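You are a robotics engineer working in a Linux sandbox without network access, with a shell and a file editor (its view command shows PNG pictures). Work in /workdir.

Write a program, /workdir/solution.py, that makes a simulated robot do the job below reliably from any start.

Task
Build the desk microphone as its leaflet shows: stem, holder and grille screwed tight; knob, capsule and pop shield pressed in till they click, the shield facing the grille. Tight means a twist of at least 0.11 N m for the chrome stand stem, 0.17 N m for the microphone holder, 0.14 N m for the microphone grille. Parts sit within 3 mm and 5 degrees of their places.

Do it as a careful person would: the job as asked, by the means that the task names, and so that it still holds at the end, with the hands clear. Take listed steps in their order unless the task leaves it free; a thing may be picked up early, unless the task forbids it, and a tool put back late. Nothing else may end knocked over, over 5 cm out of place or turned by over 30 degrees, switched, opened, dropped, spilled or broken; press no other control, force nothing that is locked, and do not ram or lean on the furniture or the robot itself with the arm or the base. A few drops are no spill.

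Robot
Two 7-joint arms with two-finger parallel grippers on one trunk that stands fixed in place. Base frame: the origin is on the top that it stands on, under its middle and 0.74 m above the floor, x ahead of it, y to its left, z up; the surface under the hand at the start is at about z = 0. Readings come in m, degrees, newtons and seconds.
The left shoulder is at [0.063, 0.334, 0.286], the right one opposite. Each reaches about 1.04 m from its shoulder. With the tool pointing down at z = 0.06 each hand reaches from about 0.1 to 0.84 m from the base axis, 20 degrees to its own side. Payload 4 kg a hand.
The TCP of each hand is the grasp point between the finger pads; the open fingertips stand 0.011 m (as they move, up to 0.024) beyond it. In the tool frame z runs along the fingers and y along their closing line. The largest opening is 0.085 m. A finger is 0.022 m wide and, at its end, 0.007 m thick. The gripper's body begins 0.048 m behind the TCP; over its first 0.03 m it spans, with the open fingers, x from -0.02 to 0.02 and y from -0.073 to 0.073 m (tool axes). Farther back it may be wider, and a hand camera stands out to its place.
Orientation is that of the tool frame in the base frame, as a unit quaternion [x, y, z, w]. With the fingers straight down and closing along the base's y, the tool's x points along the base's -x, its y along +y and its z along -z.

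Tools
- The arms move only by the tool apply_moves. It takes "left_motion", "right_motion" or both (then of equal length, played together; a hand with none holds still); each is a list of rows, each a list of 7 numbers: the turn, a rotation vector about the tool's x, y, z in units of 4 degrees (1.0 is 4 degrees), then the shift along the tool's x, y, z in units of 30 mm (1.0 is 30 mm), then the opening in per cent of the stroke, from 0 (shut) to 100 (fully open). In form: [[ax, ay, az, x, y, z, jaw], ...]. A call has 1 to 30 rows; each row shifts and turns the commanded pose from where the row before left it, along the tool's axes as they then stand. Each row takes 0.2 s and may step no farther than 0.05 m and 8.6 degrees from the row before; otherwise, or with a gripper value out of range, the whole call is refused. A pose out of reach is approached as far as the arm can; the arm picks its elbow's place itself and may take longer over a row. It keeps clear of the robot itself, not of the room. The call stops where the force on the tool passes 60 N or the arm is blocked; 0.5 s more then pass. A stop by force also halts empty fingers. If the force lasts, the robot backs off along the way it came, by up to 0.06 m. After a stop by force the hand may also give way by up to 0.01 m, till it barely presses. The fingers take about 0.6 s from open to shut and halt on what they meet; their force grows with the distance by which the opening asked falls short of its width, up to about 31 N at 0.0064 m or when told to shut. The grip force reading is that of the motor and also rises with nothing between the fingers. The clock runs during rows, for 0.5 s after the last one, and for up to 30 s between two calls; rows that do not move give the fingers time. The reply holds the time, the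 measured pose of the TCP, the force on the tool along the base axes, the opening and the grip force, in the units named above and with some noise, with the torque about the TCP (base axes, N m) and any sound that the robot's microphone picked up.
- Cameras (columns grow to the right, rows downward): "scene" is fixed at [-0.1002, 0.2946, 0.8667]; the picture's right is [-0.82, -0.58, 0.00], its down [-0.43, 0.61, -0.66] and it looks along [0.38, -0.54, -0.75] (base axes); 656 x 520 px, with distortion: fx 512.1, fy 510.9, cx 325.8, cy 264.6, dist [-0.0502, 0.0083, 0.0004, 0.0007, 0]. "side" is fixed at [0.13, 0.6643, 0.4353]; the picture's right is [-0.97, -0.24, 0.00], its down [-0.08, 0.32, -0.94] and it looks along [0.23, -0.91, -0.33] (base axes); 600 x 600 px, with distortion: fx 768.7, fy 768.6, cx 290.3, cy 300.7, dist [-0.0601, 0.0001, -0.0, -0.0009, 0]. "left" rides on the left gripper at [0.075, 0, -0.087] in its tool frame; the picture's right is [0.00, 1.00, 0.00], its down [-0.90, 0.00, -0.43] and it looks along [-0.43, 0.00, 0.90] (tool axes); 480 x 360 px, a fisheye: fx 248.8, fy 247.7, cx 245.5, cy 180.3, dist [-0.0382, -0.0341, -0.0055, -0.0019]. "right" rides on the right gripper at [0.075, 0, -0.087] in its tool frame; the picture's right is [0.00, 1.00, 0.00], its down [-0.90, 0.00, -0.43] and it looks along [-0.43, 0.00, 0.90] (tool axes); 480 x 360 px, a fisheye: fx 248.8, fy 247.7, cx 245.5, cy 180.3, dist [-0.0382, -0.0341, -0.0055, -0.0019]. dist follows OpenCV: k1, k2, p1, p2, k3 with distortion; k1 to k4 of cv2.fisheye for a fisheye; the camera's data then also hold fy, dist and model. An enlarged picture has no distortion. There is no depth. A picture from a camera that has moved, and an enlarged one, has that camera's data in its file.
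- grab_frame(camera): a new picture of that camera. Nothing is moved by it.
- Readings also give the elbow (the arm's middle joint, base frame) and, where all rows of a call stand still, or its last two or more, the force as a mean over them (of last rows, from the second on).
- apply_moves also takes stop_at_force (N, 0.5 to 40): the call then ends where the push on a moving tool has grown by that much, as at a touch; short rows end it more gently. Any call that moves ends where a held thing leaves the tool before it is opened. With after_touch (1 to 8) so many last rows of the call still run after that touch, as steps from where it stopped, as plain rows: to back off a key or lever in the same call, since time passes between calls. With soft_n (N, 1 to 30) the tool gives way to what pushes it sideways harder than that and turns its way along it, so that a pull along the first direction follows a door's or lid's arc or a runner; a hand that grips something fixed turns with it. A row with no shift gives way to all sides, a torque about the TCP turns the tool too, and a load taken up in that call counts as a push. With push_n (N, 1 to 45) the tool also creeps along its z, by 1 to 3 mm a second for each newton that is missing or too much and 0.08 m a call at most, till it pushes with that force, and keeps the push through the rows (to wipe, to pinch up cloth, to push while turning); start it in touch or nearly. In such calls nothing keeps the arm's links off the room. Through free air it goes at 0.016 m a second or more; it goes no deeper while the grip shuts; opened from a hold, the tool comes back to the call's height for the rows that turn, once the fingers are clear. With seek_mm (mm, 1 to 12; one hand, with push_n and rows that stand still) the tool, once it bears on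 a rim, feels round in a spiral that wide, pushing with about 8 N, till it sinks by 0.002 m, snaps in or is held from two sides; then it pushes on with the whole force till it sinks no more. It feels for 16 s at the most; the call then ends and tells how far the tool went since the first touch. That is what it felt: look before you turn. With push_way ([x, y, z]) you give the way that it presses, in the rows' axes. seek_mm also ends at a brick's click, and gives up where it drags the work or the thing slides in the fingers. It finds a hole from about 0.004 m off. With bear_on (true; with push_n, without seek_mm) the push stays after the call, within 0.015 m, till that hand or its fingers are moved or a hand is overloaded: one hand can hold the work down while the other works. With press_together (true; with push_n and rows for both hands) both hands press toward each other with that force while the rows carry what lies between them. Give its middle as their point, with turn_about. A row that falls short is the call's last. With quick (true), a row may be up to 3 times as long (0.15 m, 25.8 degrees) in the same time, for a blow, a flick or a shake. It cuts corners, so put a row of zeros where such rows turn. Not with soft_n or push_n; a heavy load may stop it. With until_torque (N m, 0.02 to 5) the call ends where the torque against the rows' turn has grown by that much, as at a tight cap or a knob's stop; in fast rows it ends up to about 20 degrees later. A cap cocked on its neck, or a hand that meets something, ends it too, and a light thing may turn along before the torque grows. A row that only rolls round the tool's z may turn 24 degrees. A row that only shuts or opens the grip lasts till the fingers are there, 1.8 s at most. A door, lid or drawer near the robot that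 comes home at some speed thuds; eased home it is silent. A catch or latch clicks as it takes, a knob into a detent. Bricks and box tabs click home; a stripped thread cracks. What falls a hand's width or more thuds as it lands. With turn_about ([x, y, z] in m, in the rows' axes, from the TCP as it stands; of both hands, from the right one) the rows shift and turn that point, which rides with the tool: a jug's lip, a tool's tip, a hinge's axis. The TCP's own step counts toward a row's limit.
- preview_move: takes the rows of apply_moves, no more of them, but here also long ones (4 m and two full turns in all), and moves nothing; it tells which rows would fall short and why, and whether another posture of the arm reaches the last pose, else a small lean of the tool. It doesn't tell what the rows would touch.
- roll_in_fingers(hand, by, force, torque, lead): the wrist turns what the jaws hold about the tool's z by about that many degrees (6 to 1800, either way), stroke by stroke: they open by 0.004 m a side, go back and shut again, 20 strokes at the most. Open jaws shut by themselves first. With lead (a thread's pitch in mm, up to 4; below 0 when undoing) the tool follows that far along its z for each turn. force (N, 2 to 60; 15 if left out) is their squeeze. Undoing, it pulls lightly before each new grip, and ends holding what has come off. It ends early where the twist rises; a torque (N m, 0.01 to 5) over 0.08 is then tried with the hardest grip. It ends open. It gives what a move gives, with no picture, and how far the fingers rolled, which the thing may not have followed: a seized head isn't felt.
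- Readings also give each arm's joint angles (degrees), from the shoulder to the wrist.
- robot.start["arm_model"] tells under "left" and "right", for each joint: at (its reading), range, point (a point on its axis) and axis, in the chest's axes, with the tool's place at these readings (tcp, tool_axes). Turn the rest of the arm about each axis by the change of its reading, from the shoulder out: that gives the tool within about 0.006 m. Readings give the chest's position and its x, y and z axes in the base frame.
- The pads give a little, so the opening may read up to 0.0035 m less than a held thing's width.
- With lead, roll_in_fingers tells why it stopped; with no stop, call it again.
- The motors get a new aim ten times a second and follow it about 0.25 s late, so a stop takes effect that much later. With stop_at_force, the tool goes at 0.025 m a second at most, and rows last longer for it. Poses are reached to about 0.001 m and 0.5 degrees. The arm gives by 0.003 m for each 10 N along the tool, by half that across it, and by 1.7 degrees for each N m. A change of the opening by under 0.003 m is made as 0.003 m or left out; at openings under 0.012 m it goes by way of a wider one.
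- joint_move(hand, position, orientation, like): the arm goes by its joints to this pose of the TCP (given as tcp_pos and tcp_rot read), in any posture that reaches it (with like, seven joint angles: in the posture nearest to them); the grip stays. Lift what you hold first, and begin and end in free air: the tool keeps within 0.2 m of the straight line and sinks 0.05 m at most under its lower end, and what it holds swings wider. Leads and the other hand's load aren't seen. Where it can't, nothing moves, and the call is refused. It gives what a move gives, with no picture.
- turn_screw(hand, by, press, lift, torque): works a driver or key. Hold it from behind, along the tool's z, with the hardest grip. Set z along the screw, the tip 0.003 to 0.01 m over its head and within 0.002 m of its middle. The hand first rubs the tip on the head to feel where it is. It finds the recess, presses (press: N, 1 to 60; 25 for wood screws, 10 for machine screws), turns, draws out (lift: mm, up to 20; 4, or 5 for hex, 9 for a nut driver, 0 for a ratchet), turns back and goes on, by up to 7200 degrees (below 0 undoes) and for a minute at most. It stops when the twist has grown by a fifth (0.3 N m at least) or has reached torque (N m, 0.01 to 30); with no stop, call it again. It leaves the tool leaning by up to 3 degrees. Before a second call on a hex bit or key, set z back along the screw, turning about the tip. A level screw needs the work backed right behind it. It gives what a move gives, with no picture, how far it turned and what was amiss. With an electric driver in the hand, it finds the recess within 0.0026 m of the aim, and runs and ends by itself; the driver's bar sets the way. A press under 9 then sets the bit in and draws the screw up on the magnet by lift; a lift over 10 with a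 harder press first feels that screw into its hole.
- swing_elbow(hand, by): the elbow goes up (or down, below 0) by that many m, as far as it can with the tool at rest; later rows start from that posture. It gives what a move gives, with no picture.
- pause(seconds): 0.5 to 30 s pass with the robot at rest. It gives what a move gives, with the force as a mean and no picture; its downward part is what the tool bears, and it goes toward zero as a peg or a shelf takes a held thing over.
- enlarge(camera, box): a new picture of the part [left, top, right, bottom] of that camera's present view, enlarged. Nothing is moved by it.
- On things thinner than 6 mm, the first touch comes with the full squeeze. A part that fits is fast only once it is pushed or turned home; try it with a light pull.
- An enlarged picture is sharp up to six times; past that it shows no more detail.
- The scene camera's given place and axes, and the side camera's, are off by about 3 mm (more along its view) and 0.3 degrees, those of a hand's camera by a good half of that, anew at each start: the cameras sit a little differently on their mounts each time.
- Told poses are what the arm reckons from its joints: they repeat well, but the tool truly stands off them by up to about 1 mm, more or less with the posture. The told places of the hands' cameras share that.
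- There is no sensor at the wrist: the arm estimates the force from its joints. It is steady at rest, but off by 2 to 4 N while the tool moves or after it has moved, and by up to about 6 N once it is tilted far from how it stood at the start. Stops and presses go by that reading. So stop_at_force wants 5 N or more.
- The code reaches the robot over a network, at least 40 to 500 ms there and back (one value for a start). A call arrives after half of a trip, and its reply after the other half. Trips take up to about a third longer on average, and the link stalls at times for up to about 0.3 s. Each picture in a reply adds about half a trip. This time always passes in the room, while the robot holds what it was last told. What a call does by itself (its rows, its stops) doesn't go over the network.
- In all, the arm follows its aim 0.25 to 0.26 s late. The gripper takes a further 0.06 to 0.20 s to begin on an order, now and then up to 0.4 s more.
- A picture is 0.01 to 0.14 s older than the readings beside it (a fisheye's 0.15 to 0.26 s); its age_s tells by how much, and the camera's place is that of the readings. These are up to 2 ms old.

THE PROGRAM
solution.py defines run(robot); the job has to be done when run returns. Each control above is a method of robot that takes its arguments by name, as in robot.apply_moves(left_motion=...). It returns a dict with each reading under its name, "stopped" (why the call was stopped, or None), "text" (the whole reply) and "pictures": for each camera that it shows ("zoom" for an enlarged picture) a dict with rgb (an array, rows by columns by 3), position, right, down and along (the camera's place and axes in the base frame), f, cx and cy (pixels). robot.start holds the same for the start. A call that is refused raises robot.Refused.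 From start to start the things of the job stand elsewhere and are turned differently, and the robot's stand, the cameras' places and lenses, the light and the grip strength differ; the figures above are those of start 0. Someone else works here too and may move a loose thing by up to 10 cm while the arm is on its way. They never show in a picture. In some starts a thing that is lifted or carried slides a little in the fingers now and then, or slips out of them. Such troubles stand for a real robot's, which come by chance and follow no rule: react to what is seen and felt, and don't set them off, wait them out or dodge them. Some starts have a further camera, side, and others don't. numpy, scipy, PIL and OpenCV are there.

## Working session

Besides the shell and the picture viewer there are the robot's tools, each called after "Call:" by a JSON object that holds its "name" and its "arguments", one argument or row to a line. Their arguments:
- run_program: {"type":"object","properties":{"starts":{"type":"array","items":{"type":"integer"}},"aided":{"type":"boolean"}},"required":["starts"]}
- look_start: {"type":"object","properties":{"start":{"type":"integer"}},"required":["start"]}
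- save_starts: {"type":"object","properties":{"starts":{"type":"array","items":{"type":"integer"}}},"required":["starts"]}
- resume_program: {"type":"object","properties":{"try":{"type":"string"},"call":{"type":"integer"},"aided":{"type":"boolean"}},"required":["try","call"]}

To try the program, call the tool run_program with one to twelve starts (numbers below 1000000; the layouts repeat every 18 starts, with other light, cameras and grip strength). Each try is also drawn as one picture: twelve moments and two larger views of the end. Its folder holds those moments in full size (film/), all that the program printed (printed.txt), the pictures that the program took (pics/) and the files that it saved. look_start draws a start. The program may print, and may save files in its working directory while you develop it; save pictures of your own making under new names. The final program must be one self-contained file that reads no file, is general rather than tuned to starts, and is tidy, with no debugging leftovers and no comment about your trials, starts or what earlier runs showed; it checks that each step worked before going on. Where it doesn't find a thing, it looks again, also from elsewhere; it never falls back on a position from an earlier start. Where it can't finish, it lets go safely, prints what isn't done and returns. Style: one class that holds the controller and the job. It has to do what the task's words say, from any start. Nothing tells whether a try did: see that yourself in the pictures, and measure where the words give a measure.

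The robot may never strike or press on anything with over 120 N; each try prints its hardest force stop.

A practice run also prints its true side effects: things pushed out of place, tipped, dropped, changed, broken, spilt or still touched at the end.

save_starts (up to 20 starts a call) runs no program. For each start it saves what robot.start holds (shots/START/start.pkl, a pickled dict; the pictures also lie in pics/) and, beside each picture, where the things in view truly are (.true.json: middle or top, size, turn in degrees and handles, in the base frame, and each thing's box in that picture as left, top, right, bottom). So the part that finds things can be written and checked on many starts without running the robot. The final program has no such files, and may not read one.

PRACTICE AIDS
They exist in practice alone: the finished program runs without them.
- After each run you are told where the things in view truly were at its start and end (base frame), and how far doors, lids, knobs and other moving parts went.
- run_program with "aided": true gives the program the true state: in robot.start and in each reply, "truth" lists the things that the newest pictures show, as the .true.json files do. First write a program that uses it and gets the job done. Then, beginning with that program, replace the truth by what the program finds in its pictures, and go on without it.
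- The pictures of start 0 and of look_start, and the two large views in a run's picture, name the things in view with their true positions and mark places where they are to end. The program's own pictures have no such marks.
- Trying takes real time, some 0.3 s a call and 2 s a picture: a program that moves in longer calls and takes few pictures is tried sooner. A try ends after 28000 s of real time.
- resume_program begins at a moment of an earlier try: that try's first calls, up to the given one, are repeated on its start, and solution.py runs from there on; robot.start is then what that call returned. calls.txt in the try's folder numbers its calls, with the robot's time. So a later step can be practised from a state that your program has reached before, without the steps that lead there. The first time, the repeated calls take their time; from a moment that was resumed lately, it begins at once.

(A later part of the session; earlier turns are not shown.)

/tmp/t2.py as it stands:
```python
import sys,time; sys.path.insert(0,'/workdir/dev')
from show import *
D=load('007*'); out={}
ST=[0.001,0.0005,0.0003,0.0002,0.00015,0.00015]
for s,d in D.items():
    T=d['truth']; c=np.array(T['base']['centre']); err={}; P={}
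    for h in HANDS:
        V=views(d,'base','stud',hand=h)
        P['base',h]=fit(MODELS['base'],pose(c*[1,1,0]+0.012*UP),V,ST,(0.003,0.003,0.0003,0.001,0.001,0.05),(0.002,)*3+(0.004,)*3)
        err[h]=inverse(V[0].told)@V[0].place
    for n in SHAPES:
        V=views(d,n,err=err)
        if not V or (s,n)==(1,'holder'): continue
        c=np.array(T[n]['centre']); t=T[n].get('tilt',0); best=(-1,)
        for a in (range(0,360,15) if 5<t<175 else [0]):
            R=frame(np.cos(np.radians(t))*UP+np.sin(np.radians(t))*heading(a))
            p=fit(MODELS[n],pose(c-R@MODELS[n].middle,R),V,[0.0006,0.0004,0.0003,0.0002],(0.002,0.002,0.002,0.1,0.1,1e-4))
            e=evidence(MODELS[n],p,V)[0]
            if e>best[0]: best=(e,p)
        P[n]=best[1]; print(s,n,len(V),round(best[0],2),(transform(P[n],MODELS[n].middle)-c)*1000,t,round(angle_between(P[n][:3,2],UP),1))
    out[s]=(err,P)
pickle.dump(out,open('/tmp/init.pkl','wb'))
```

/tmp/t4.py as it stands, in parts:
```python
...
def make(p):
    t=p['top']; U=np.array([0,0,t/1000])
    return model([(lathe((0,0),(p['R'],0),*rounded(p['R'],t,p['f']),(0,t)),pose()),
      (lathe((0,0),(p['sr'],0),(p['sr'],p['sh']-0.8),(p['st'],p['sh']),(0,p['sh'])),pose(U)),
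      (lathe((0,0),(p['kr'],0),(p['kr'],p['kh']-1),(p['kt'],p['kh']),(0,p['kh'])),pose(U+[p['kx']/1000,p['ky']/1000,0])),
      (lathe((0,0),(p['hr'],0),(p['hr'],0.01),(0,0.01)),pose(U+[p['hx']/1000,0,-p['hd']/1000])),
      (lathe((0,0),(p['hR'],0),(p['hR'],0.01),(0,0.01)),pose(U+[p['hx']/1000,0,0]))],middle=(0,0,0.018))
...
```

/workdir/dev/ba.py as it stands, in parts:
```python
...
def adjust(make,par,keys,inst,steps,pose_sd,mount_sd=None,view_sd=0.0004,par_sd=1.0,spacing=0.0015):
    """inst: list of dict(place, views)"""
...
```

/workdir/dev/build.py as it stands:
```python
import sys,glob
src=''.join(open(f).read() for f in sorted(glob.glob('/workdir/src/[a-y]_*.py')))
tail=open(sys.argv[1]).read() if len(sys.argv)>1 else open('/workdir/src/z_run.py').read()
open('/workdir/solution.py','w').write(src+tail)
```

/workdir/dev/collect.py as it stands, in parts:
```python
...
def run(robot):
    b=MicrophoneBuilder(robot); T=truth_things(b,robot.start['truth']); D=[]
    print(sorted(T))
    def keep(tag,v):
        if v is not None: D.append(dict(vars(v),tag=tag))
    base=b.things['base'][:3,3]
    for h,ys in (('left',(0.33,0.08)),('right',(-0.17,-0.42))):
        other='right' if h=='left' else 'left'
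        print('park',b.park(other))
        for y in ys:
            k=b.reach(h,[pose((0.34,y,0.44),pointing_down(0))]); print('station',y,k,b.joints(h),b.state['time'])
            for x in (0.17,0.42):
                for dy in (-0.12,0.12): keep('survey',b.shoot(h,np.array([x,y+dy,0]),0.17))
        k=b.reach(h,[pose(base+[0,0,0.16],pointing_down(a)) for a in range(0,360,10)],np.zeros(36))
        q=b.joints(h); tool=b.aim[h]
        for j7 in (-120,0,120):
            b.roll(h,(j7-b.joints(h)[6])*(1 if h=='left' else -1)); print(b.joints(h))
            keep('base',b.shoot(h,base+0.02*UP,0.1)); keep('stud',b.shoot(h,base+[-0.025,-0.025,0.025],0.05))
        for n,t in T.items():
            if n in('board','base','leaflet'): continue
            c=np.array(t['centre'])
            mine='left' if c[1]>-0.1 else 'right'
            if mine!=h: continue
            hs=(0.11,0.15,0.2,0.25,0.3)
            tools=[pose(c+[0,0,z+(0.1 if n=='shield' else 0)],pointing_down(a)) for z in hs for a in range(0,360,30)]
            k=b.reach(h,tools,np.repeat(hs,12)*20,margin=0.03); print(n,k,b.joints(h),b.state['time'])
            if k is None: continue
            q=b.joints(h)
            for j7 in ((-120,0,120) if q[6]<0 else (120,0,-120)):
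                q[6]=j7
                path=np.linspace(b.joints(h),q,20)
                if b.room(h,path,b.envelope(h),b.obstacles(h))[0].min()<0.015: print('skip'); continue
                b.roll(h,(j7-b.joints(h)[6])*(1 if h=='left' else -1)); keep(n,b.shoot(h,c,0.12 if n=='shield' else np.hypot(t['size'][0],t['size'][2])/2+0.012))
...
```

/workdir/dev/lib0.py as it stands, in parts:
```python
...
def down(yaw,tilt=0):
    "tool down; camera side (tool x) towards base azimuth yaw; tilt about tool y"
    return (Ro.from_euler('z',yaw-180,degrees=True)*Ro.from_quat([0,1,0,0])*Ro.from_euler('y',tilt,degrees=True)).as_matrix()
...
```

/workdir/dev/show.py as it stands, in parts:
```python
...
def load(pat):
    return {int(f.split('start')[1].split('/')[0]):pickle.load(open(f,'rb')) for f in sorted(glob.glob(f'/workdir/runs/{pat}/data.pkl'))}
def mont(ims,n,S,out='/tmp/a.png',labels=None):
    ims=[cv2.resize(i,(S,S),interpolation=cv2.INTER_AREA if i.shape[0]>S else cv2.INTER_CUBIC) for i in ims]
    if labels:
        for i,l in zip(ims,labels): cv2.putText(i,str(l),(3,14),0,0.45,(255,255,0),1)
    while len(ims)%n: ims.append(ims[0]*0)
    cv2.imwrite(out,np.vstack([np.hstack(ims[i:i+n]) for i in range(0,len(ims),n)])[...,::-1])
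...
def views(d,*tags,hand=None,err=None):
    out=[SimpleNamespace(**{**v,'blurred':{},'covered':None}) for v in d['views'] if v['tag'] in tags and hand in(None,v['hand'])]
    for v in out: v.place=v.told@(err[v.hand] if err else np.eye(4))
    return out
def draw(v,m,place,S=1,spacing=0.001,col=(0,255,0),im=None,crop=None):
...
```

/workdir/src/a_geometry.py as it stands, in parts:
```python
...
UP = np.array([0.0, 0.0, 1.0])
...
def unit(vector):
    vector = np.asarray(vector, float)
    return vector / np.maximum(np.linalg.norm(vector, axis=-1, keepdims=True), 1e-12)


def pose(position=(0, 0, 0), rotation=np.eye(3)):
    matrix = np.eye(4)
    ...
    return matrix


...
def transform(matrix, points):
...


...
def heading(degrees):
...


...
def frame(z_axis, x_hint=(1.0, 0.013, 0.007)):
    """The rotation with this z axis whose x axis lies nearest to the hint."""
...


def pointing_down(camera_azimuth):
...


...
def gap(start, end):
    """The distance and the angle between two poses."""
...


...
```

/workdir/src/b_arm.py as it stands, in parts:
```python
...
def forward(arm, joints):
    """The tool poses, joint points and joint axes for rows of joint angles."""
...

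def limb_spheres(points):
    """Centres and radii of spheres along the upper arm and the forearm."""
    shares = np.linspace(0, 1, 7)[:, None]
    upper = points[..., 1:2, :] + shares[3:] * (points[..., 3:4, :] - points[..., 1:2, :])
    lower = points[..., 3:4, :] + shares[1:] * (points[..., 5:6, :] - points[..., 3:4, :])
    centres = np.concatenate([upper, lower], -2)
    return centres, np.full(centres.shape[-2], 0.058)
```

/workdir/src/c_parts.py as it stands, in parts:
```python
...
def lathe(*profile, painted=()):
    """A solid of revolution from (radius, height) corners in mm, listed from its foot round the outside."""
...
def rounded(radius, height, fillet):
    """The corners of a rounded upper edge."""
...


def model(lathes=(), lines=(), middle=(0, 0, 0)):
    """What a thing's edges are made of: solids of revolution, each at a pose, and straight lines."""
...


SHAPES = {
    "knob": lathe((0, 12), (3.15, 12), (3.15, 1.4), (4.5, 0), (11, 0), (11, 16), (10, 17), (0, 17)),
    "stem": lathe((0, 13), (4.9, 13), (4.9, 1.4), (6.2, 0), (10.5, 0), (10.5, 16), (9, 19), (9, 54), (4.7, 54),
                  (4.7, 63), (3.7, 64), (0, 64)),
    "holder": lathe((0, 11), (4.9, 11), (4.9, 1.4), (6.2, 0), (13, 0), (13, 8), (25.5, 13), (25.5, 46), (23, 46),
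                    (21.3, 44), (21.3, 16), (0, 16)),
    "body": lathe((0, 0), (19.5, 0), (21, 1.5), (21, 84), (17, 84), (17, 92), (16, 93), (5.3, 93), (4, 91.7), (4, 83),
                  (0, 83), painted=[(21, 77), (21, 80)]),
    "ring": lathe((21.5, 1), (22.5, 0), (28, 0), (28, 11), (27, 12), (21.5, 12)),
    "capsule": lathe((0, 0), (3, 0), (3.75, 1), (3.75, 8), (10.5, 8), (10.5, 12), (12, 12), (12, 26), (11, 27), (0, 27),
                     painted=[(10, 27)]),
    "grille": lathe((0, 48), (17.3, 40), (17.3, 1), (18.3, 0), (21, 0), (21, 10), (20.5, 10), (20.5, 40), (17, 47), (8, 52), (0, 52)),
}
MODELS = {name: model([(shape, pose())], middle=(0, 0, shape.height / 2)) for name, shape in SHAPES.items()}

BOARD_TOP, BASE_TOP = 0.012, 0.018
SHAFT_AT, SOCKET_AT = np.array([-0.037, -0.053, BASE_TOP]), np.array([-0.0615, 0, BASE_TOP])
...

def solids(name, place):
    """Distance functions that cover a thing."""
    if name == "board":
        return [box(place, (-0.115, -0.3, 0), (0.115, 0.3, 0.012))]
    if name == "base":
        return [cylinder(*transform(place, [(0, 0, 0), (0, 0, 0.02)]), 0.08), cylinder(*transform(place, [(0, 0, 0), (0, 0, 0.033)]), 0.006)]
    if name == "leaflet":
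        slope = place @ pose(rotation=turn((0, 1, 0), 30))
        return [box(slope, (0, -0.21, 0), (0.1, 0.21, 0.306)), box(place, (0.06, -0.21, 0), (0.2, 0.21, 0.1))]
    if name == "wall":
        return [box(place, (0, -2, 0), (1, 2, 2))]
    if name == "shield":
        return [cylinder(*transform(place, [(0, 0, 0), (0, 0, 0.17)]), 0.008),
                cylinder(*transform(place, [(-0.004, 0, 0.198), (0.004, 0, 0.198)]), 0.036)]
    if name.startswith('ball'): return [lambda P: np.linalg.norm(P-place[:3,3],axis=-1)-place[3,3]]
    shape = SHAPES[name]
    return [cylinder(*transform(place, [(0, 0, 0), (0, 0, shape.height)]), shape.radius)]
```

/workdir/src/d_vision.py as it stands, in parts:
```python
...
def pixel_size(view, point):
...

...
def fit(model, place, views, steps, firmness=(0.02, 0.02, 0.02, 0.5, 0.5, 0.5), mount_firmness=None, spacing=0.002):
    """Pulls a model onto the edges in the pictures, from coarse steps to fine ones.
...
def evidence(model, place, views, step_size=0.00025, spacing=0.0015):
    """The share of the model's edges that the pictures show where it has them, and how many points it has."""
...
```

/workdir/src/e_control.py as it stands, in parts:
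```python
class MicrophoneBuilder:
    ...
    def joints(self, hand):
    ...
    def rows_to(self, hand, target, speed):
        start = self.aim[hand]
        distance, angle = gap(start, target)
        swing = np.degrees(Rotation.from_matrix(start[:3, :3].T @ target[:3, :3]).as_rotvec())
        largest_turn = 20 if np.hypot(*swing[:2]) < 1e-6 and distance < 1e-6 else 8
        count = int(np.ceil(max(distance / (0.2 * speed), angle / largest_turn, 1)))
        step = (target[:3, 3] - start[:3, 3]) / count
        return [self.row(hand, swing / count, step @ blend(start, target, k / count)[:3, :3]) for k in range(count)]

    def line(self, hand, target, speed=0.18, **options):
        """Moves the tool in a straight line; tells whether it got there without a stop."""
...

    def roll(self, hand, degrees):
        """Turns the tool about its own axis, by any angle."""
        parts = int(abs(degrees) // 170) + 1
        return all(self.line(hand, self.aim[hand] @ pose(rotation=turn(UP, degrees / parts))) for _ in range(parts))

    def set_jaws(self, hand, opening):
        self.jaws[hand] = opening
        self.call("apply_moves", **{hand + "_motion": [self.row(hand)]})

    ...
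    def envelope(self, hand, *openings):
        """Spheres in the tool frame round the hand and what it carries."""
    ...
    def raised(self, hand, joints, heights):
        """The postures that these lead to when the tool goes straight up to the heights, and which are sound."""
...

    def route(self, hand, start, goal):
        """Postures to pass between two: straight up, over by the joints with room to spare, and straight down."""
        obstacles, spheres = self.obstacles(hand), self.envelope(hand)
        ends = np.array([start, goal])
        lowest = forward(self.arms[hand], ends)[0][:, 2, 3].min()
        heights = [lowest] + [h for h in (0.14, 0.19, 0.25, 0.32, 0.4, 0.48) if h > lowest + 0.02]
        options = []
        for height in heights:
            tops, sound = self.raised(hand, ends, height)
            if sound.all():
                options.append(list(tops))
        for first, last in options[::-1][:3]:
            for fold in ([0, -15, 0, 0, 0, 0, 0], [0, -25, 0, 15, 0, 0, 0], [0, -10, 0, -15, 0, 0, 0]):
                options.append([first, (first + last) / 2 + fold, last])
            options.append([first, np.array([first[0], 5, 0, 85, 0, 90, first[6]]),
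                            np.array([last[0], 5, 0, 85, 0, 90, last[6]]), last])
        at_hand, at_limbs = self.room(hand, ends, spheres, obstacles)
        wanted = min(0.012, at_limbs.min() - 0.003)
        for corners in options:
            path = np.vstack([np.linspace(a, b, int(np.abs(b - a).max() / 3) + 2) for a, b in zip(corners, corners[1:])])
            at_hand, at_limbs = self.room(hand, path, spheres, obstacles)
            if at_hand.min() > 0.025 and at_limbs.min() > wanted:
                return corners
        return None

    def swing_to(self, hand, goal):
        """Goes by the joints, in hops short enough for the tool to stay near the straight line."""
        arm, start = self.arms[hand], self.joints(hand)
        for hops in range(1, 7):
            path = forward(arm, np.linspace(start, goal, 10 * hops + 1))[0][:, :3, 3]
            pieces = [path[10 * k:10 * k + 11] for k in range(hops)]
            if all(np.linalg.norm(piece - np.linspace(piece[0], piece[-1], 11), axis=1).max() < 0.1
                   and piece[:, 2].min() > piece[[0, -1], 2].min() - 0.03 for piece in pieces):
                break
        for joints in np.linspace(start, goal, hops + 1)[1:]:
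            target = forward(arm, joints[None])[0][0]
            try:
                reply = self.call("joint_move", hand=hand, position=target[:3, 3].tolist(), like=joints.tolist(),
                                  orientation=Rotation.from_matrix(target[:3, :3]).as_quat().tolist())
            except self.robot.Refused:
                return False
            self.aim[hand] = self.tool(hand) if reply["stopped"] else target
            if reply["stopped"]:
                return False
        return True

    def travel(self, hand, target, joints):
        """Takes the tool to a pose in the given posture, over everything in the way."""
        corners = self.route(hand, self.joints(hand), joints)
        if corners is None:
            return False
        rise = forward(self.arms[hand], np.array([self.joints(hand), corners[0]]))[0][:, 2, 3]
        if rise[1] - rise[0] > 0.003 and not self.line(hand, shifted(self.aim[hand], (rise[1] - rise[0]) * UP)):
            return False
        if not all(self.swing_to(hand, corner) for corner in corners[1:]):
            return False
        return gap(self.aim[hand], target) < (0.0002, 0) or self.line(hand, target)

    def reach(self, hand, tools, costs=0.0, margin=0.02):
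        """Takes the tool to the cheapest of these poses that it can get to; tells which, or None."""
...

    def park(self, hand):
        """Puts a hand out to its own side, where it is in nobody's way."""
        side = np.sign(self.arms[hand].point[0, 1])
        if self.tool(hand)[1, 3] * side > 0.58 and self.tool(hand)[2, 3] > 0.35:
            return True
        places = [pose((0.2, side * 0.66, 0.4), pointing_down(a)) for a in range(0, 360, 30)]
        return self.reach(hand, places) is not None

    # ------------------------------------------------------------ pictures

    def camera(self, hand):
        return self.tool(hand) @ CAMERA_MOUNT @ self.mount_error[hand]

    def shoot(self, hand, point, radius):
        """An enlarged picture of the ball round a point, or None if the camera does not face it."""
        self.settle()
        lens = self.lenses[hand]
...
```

```bash
cd /workdir && python3 - <<'E'
s=open('src/c_parts.py').read()
old=s[s.index("BOARD_TOP, BASE_TOP"):s.index("def solids(")]
new='''BOARD_TOP, BASE_TOP = 0.012, 0.02
STUD_AT, SHAFT_AT, SOCKET_AT = np.array([[0, 0, BASE_TOP], [-0.04, -0.052, BASE_TOP], [-0.062, 0, BASE_TOP]])
MODELS["base"] = model([
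    (lathe((0, 0), (79.9, 0), *rounded(79.9, 20, 4), (0, 20)), pose()),
    (lathe((0, 0), (4.75, 0), (4.75, 8), (4.5, 10.5), (4, 12), (0, 12)), pose(STUD_AT)),
    (lathe((0, 2), (3, 2), (3, 10.2), (2.2, 11), (0, 11)), pose(SHAFT_AT)),
    (lathe((0, 0), (4.3, 0), (4.3, 0.01), (0, 0.01)), pose(SOCKET_AT - 0.0015 * UP))], middle=STUD_AT)


'''
s=s.replace(old,new); open('src/c_parts.py','w').write(s)
E
python3 /tmp/t2.py > /dev/null; cat > /tmp/t5.py <<'E'
import sys; sys.path.insert(0,'/workdir/dev')
from ba import *
D=load('007*'); I0=pickle.load(open('/tmp/init.pkl','rb'))
S={
'knob':(lambda p:lathe((0,12),(3.2,12),(3.2,1.4),(4.5,0),(p['R0'],0),(p['R'],p['h1']),(p['r'],p['h']),(0,p['h'])),dict(R0=11,R=11,h1=16,r=10,h=17)),
'holder':(lambda p:lathe((0,11),(4.9,11),(4.9,1.4),(6.2,0),(p['r0'],0),(p['r0'],p['h0']),(p['R'],p['h1']),(p['R'],p['h']),(p['rc'],p['h']),(p['ri'],p['hi']),(p['ri'],p['hb']),(0,p['hb'])),dict(r0=13.5,h0=6,R=25.5,h1=12,h=46,rc=23,ri=21.3,hi=44,hb=16)),
'body':(lambda p:lathe((0,0),(p['r0'],0),(p['R'],p['h0']),(p['R'],p['h1']),(p['rn'],p['h1']),(p['rn'],p['hn']),(p['rt'],p['h']),(p['rc'],p['h']),(p['ri'],p['hi']),(p['ri'],83),(0,83),painted=[(p['R'],p['b0']),(p['R'],p['b1'])]),dict(r0=19.5,R=21,h0=1.5,h1=85,rn=17,hn=92,rt=16,h=93,rc=5.5,ri=4,hi=91.7,b0=78,b1=81)),
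'ring':(lambda p:lathe((p['ri'],1),(22.5,0),(p['R'],0),(p['R'],p['h1']),(p['r'],p['h']),(p['ri'],p['h'])),dict(ri=21.5,R=28,h1=11,r=27,h=12)),
'capsule':(lambda p:lathe((0,0),(p['rp0'],0),(p['rp'],1.2),(p['rp'],p['h0']),(p['r1'],p['h0']),(p['r1'],p['h1']),(p['R'],p['h1']),(p['R'],p['h2']),(p['r'],p['h']),(0,p['h']),painted=[(p['rm'],p['hm'])]),dict(rp0=2.7,rp=3.8,h0=8,r1=10.5,h1=12,R=12,h2=26,r=11,h=27,rm=10,hm=27)),
'grille':(lambda p:lathe((0,48),(p['ri'],38),(p['ri'],p['hc']),(p['rc'],0),(p['R'],0),(p['R'],p['h0']),(p['r'],p['h0']),(p['r'],p['h1']),(p['r2'],43),(p['r3'],47),(p['r4'],50.5),(0,52)),dict(ri=17.3,hc=1,rc=18.3,R=21,h0=11,r=20.3,h1=37,r2=18.7,r3=15,r4=8)),
}
n=sys.argv[1]; f,par=S[n]; make=lambda p:model([(f(p),pose())],middle=MODELS[n].middle); inst=[]
for s,d in D.items():
    err,P=I0[s]
    if n not in P: continue
    V=views(d,n,err=err); t=d['truth'][n]; c=np.array(t['centre']); ax=P[n][:3,2]; sd=(0.002,0.002,0.002,0.02,0.02,1e-5)
    if t['tilt'] in(0,180): ax=UP*np.sign(ax[2]); sd=(0.002,0.002,0.0003,1e-4,1e-4,1e-5); c[2]=(0.012 if t['foot_top_z'][0]>0.006 else 0)+SHAPES[n].height/2
    elif abs(t['tilt']-90)<3: ax=unit(ax*[1,1,0]); sd=(0.0003,0.002,0.002,0.03,0.003,1e-5)
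    R=frame(ax,(0.001,0,1) if abs(ax[2])<0.5 else (1,0,0)); p=pose(c-R@MODELS[n].middle,R)
    p=fit(make(par),p,V,[0.0005,0.0003],sd); inst.append(dict(place=p,views=V,s=s,sd=sd,c=c))
par=adjust(make,par,list(par),inst,[0.00025,0.00015,0.00012,0.00012],None,spacing=0.001,par_sd=0.5)
m=make(par); ims=[]
for I in inst:
    print(I['s'],(transform(I['place'],m.middle)-I['c'])*1000,round(evidence(m,I['place'],I['views'])[0],2),end=' | ')
    ims.append(draw(I['views'][-1],m,I['place'],2,0.002,crop=np.hypot(SHAPES[n].radius,SHAPES[n].height/2)+0.002))
print(); pickle.dump(ims,open(f'/tmp/im_{n}.pkl','wb'))
E
(for n in knob holder body; do echo $n; python3 /tmp/t5.py $n; done) > /tmp/o1 & (for n in ring capsule grille; do echo $n; python3 /tmp/t5.py $n; done) > /tmp/o2; wait; cat /tmp/o1 /tmp/o2; python3 -c "
import sys; sys.path.insert(0,'dev')
from show import *
L=lambda n:pickle.load(open(f'/tmp/im_{n}.pkl','rb'))
ims=[L('knob')[1],L('holder')[3],L('holder')[4],L('body')[1],L('body')[3],L('ring')[0],L('ring')[4],L('capsule')[4],L('capsule')[3],L('grille')[1],L('grille')[2],L('grille')[4]]
mont([np.clip((i/255.)**0.7*280,0,255).astype(np.uint8) for i in ims],4,450)"
```

```text
knob
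R0=10.94±0.01 R=11.00±0.01 h1=16.04±0.03 r=10.96±0.02 h=16.31±0.04
0 [-0.305 -0.273  0.096] 0.97 | 1 [-0.522 -0.036 -0.706] 0.86 | 2 [-0.436  0.055 -0.072] 0.92 | 4 [-1.247 -0.065  0.965] 0.89 | 
holder
r0=13.90±0.02 h0=6.01±0.02 R=25.40±0.02 h1=13.04±0.02 h=46.18±0.04 rc=23.07±0.02 ri=21.26±0.02 hi=44.15±0.04 hb=16.23±0.04
0 [0.405 0.892 0.025] 0.93 | 10 [-0.551  0.086  0.27 ] 0.89 | 2 [-1.28  -0.627  0.123] 0.92 | 4 [-1.284  0.362  0.167] 0.91 | 7 [ 0.54  -0.149 -0.642] 0.87 | 
body
r0=18.64±0.30 R=20.90±0.01 h0=0.55±0.05 h1=85.16±0.05 rn=16.73±0.01 hn=92.12±0.06 rt=15.80±0.01 h=93.36±0.05 rc=5.73±0.01 ri=4.62±0.02 hi=90.53±0.11 b0=78.17±0.05 b1=81.30±0.05
0 [ 0.286  0.742 -0.645] 0.69 | 1 [1.216 0.125 0.536] 0.72 | 10 [-0.575  0.512 -0.325] 0.65 | 2 [-1.847 -0.273 -0.18 ] 0.67 | 4 [-1.317  0.707 -0.405] 0.68 | 7 [ 0.537 -0.71  -0.599] 0.6 | 
ring
ri=21.57±0.01 R=27.83±0.02 h1=10.46±0.20 r=27.96±0.02 h=11.26±0.02
1 [ 1.097  0.323 -0.062] 0.86 | 10 [ 0.376 -0.162 -0.09 ] 0.83 | 2 [-1.606 -0.093 -0.465] 0.89 | 4 [-1.372  0.26  -0.047] 0.95 | 7 [ 0.248 -0.957 -0.33 ] 0.91 | 
capsule
rp0=1.69±0.16 rp=2.58±0.04 h0=8.05±0.04 r1=11.12±0.02 h1=11.97±0.05 R=12.22±0.01 h2=26.97±0.06 r=11.00±0.50 h=27.00±0.50 rm=9.90±0.01 hm=27.68±0.06
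0 [-0.37  0.13 -0.22] 0.76 | 10 [ 0.488 -1.385 -0.096] 0.79 | 2 [-0.691 -0.431  0.027] 0.81 | 4 [-1.339  0.534  0.021] 0.83 | 7 [-0.466 -0.062 -0.232] 0.72 | 
grille
ri=17.47±0.02 hc=1.42±0.03 rc=18.22±0.02 R=21.11±0.02 h0=10.14±0.01 r=20.20±0.03 h1=38.58±0.02 r2=17.75±0.10 r3=15.70±0.04 r4=6.11±0.17
0 [ 0.112 -0.475 -0.478] 0.74 | 1 [ 1.538  0.26  -1.248] 0.69 | 10 [ 0.253 -0.822 -0.446] 0.44 | 2 [-1.56  -2.647 -0.518] 0.72 | 4 [-2.293 -0.254  0.503] 0.54 | 
```

View /tmp/a.png

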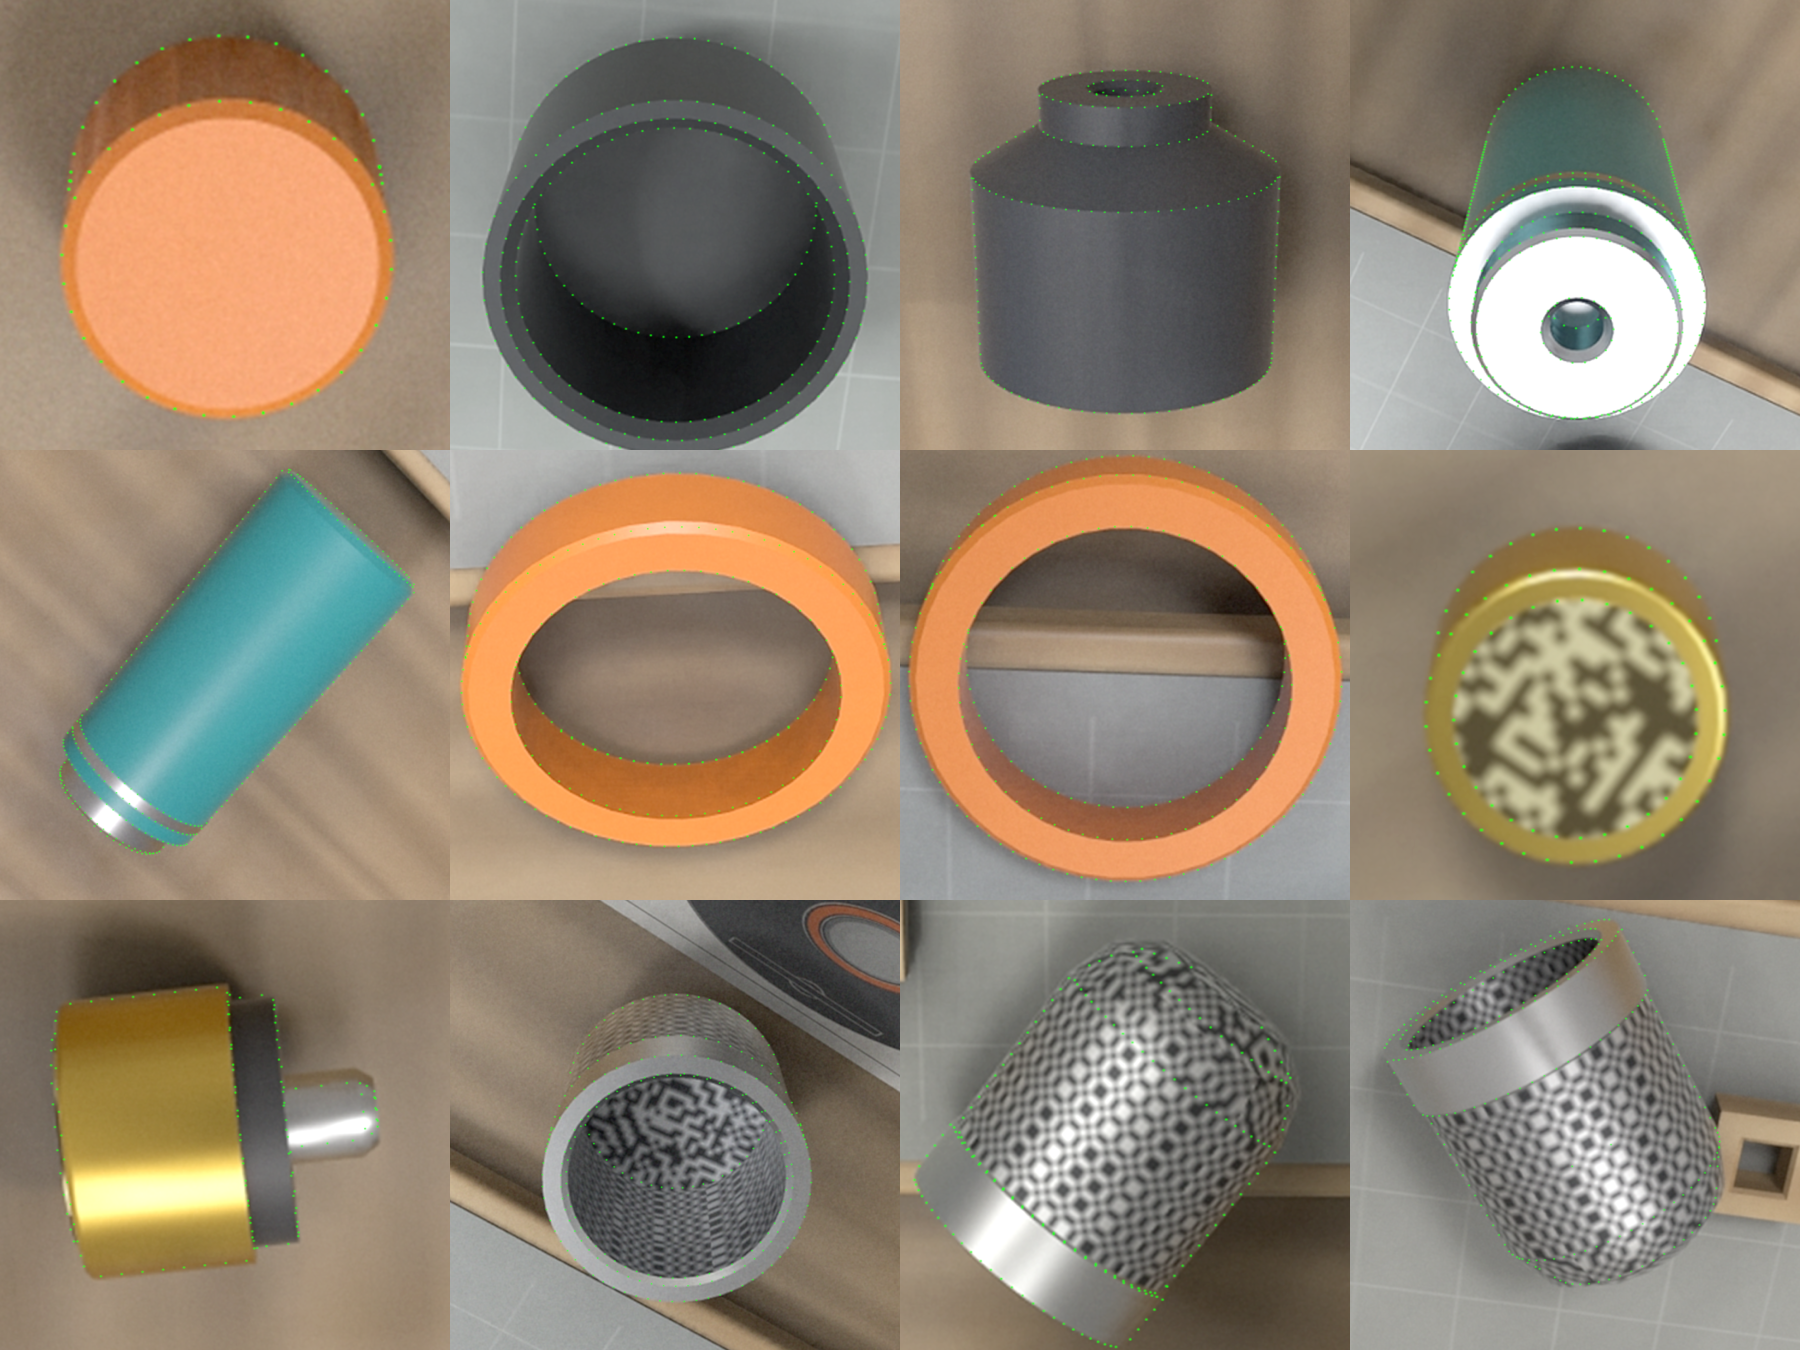

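```bash
cd /workdir && python3 - <<'E'
s=open('src/c_parts.py').read()
old=s[s.index("SHAPES = {"):s.index("MODELS = {")]
new='''SHAPES = {
    "knob": lathe((0, 11), (3.2, 11), (3.2, 1.4), (4.5, 0), (11, 0), (11, 16), (10, 17), (0, 17)),
    "stem": lathe((0, 13), (4.9, 13), (4.9, 1.4), (6.2, 0), (10.5, 0), (10.5, 16), (9, 18.2), (9, 55), (4.75, 55),
                  (4.75, 62.7), (3.9, 64), (0, 64)),
    "holder": lathe((0, 11), (4.9, 11), (4.9, 1.4), (6.2, 0), (13.9, 0), (13.9, 6), (25.4, 13), (25.4, 46), (23.1, 46),
                    (21.25, 44), (21.25, 16), (0, 16)),
    "body": lathe((0, 0), (19.8, 0), (20.9, 1.1), (20.9, 85), (16.75, 85), (16.75, 92), (15.8, 93), (5.7, 93),
                  (4.3, 91.2), (4.3, 83), (0, 83), painted=[(20.9, 78), (20.9, 81)]),
    "ring": lathe((21.55, 1), (22.5, 0), (27.9, 0), (27.9, 10.8), (27, 11.7), (21.55, 11.7)),
    "capsule": lathe((0, 0), (2.8, 0), (3.9, 1.3), (3.9, 8), (11.1, 8), (11.1, 12), (12.2, 12), (12.2, 26.3),
                     (11.5, 27), (0, 27), painted=[(9.9, 27.3)]),
    "grille": lathe((0, 48), (17.3, 38), (17.3, 1), (18.3, 0), (21.1, 0), (21.1, 10.1), (20.3, 10.1), (20.3, 37),
                    (19.6, 41), (17.6, 44.8), (14, 48.2), (8, 51), (0, 52)),
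}
'''
s=s.replace(old,new); open('src/c_parts.py','w').write(s)
E
python3 /tmp/t2.py > /tmp/o1; cat > /tmp/t6.py <<'E'
import sys; sys.path.insert(0,'/workdir/dev')
from show import *
D=load('007*')
V=views(D[1],'survey')
print(V[0].f, pixel_size(V[0],np.array([0.17,0.2,0])))
mont([v.rgb.copy() for v in V],4,400)
E
python3 /tmp/t6.py
```

```text
748.8 0.0007761856261257733
```

View /tmp/a.png

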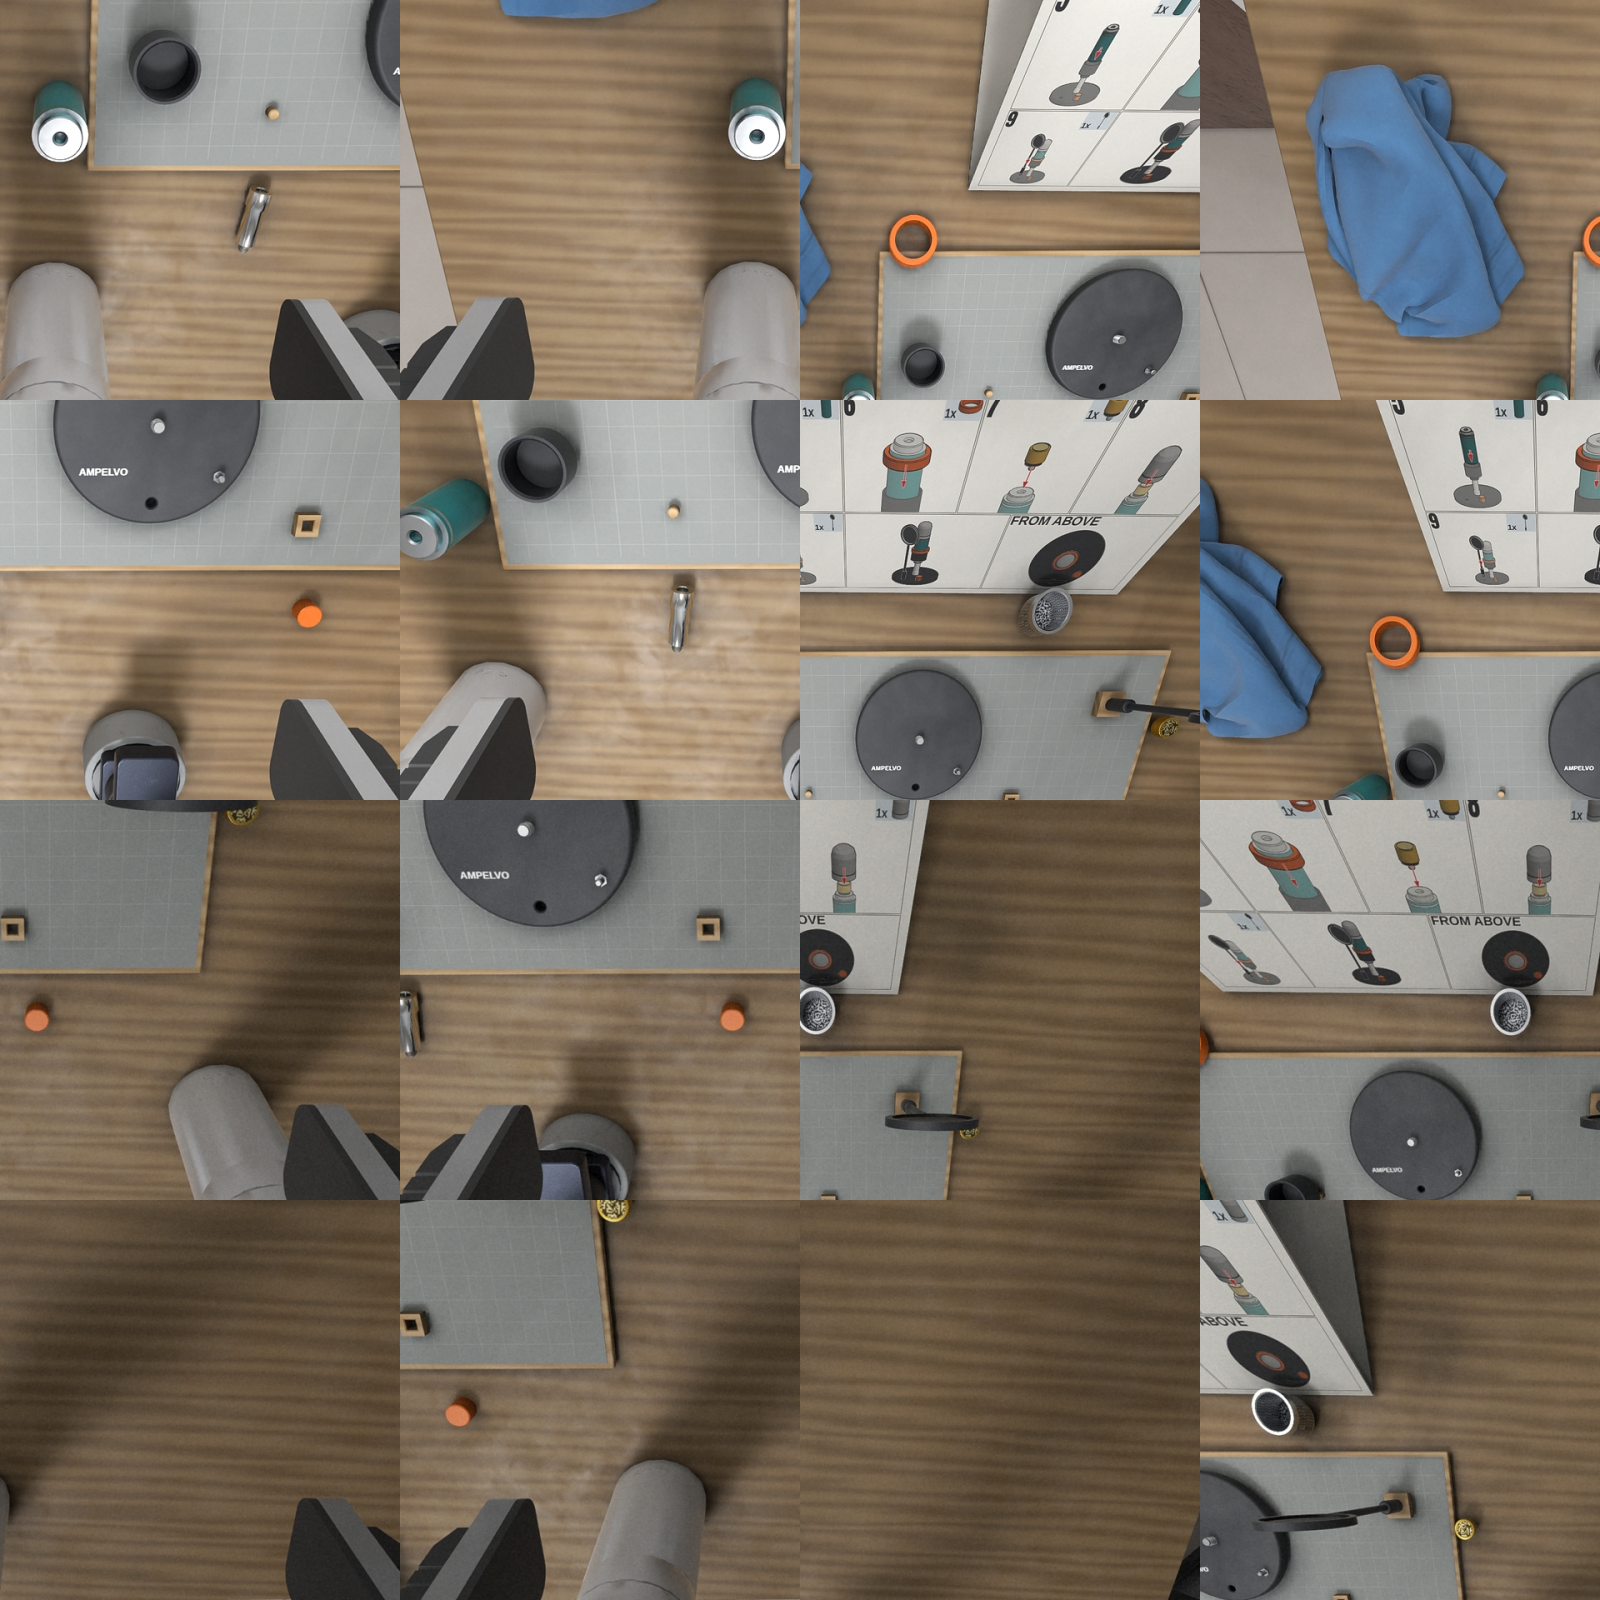

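```bash
cd /workdir && python3 - <<'E'
s=open('src/e_control.py').read()
old=s[s.index("    def roll(self"):s.index("    def set_jaws(")]
s=s.replace(old,"")
old=s[s.index("    def route(self"):s.index("    def swing_to(")]
new='''    def route(self, hand, start, goal):
        """Postures to pass between two: straight up, over by the joints with room to spare, and straight down."""
        obstacles, spheres = self.obstacles(hand), self.envelope(hand)
        ends = np.array([start, goal])
        options = [list(ends)]
        lowest = forward(self.arms[hand], ends)[0][:, 2, 3].min()
        for height in [h for h in (0.1, 0.14, 0.19, 0.25, 0.32, 0.4, 0.48) if h > lowest + 0.02]:
            tops, sound = self.raised(hand, ends, height)
            if sound.any():
                options.append(list(np.where(sound[:, None], tops, options[-1])))
        for first, last in options[::-1][:3]:
            for fold in ([0, -15, 0, 0, 0, 0, 0], [0, -25, 0, 15, 0, 0, 0], [0, -10, 0, -15, 0, 0, 0],
                         [0, 10, 0, -35, 0, 0, 0]):
                options.append([first, (first + last) / 2 + fold, last])
            options.append([first, np.array([first[0], 5, 0, 85, 0, 90, first[6]]),
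                            np.array([last[0], 5, 0, 85, 0, 90, last[6]]), last])
        at_hand, at_limbs = self.room(hand, ends, spheres, obstacles)
        least_climb, least_limbs = min(0.004, at_hand.min() - 0.002), min(0.012, at_limbs.min() - 0.003)
        for least_hand in (0.025, 0.012):
            for corners in options:
                at_hand, at_limbs = self.room(hand, between(corners), spheres, obstacles)
                if at_hand.min() > least_hand and at_limbs.min() > least_limbs and all(
                        self.room(hand, between(climb), spheres, obstacles)[0].min() > least_climb
                        for climb in ([start, corners[0]], [corners[-1], goal])):
                    return corners
        return None

'''
s=s.replace(old,new)
old=s[s.index("    def park(self"):s.index("    # ------------------------------------------------------------ pictures")]
new=old+'''    def roll(self, hand, wrist):
        """Turns the last joint alone to this angle, if there is room for it."""
        goal = np.array([*self.joints(hand)[:6], wrist])
        room = self.room(hand, between([self.joints(hand), goal]), self.envelope(hand), self.obstacles(hand))
        return min(room[0].min(), room[1].min()) > 0.012 and self.swing_to(hand, goal)

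'''
s=s.replace(old,new)
s=s.replace('''        largest_turn = 20 if np.hypot(*swing[:2]) < 1e-6 and distance < 1e-6 else 8
        count = int(np.ceil(max(distance / (0.2 * speed), angle / largest_turn, 1)))''','''        count = int(np.ceil(max(distance / (0.2 * speed), angle / 8, 1)))''')
s=s.replace("return gap(self.aim[hand], target) < (0.0002, 0) or self.line(hand, target)","return np.allclose(self.aim[hand], target, atol=2e-4) or self.line(hand, target)")
open('src/e_control.py','w').write(s)
s=open('src/b_arm.py').read()
s=s.replace('''def limb_spheres(''','''def between(corners):
    """Rows of joint angles in small steps from each posture to the next."""
    return np.vstack([np.linspace(a, b, int(np.abs(b - a).max() / 3) + 2) for a, b in zip(corners, corners[1:])])


def limb_spheres(''')
open('src/b_arm.py','w').write(s)
s=open('dev/collect.py').read()
a=s.index("        k=b.reach(h,[pose(base+")
s=s[:a]+'''        k=b.reach(h,[pose(base+[0,0,0.16],pointing_down(a)) for a in range(0,360,10)],np.zeros(36))
        for j7 in ((-120,0,120) if b.joints(h)[6]<0 else (120,0,-120)):
            ok=b.roll(h,j7); keep('base',b.shoot(h,base+0.02*UP,0.1))
        print(ok,b.joints(h),b.state['time'])
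    c=np.array(T['shield']['centre'])
    for a,r,z in ((180,0.12,0.27),(120,0.12,0.27),(200,0.1,0.16)):
        k=b.reach(h,[pose(c*[1,1,0]+r*heading(a)+z*UP,pointing_down(a))],margin=0.015)
        if k is not None:
            for zz,rr in ((0.21,0.05),(0.04,0.05)): keep('shield',b.shoot(h,c*[1,1,0]+zz*UP,rr))
        print('shield',k,end=' ')
    pickle.dump(dict(views=D,truth=T),open('data.pkl','wb'))
'''
s=s.replace("    print(sorted(T))\n","").replace("print('park',b.park(other))","b.park(other)").replace("; print('station',y,k,b.joints(h),b.state['time'])","; print(k,end=' ')")
open('dev/collect.py','w').write(s)
E
python3 dev/build.py dev/collect.py
```

```text
(no output)
```

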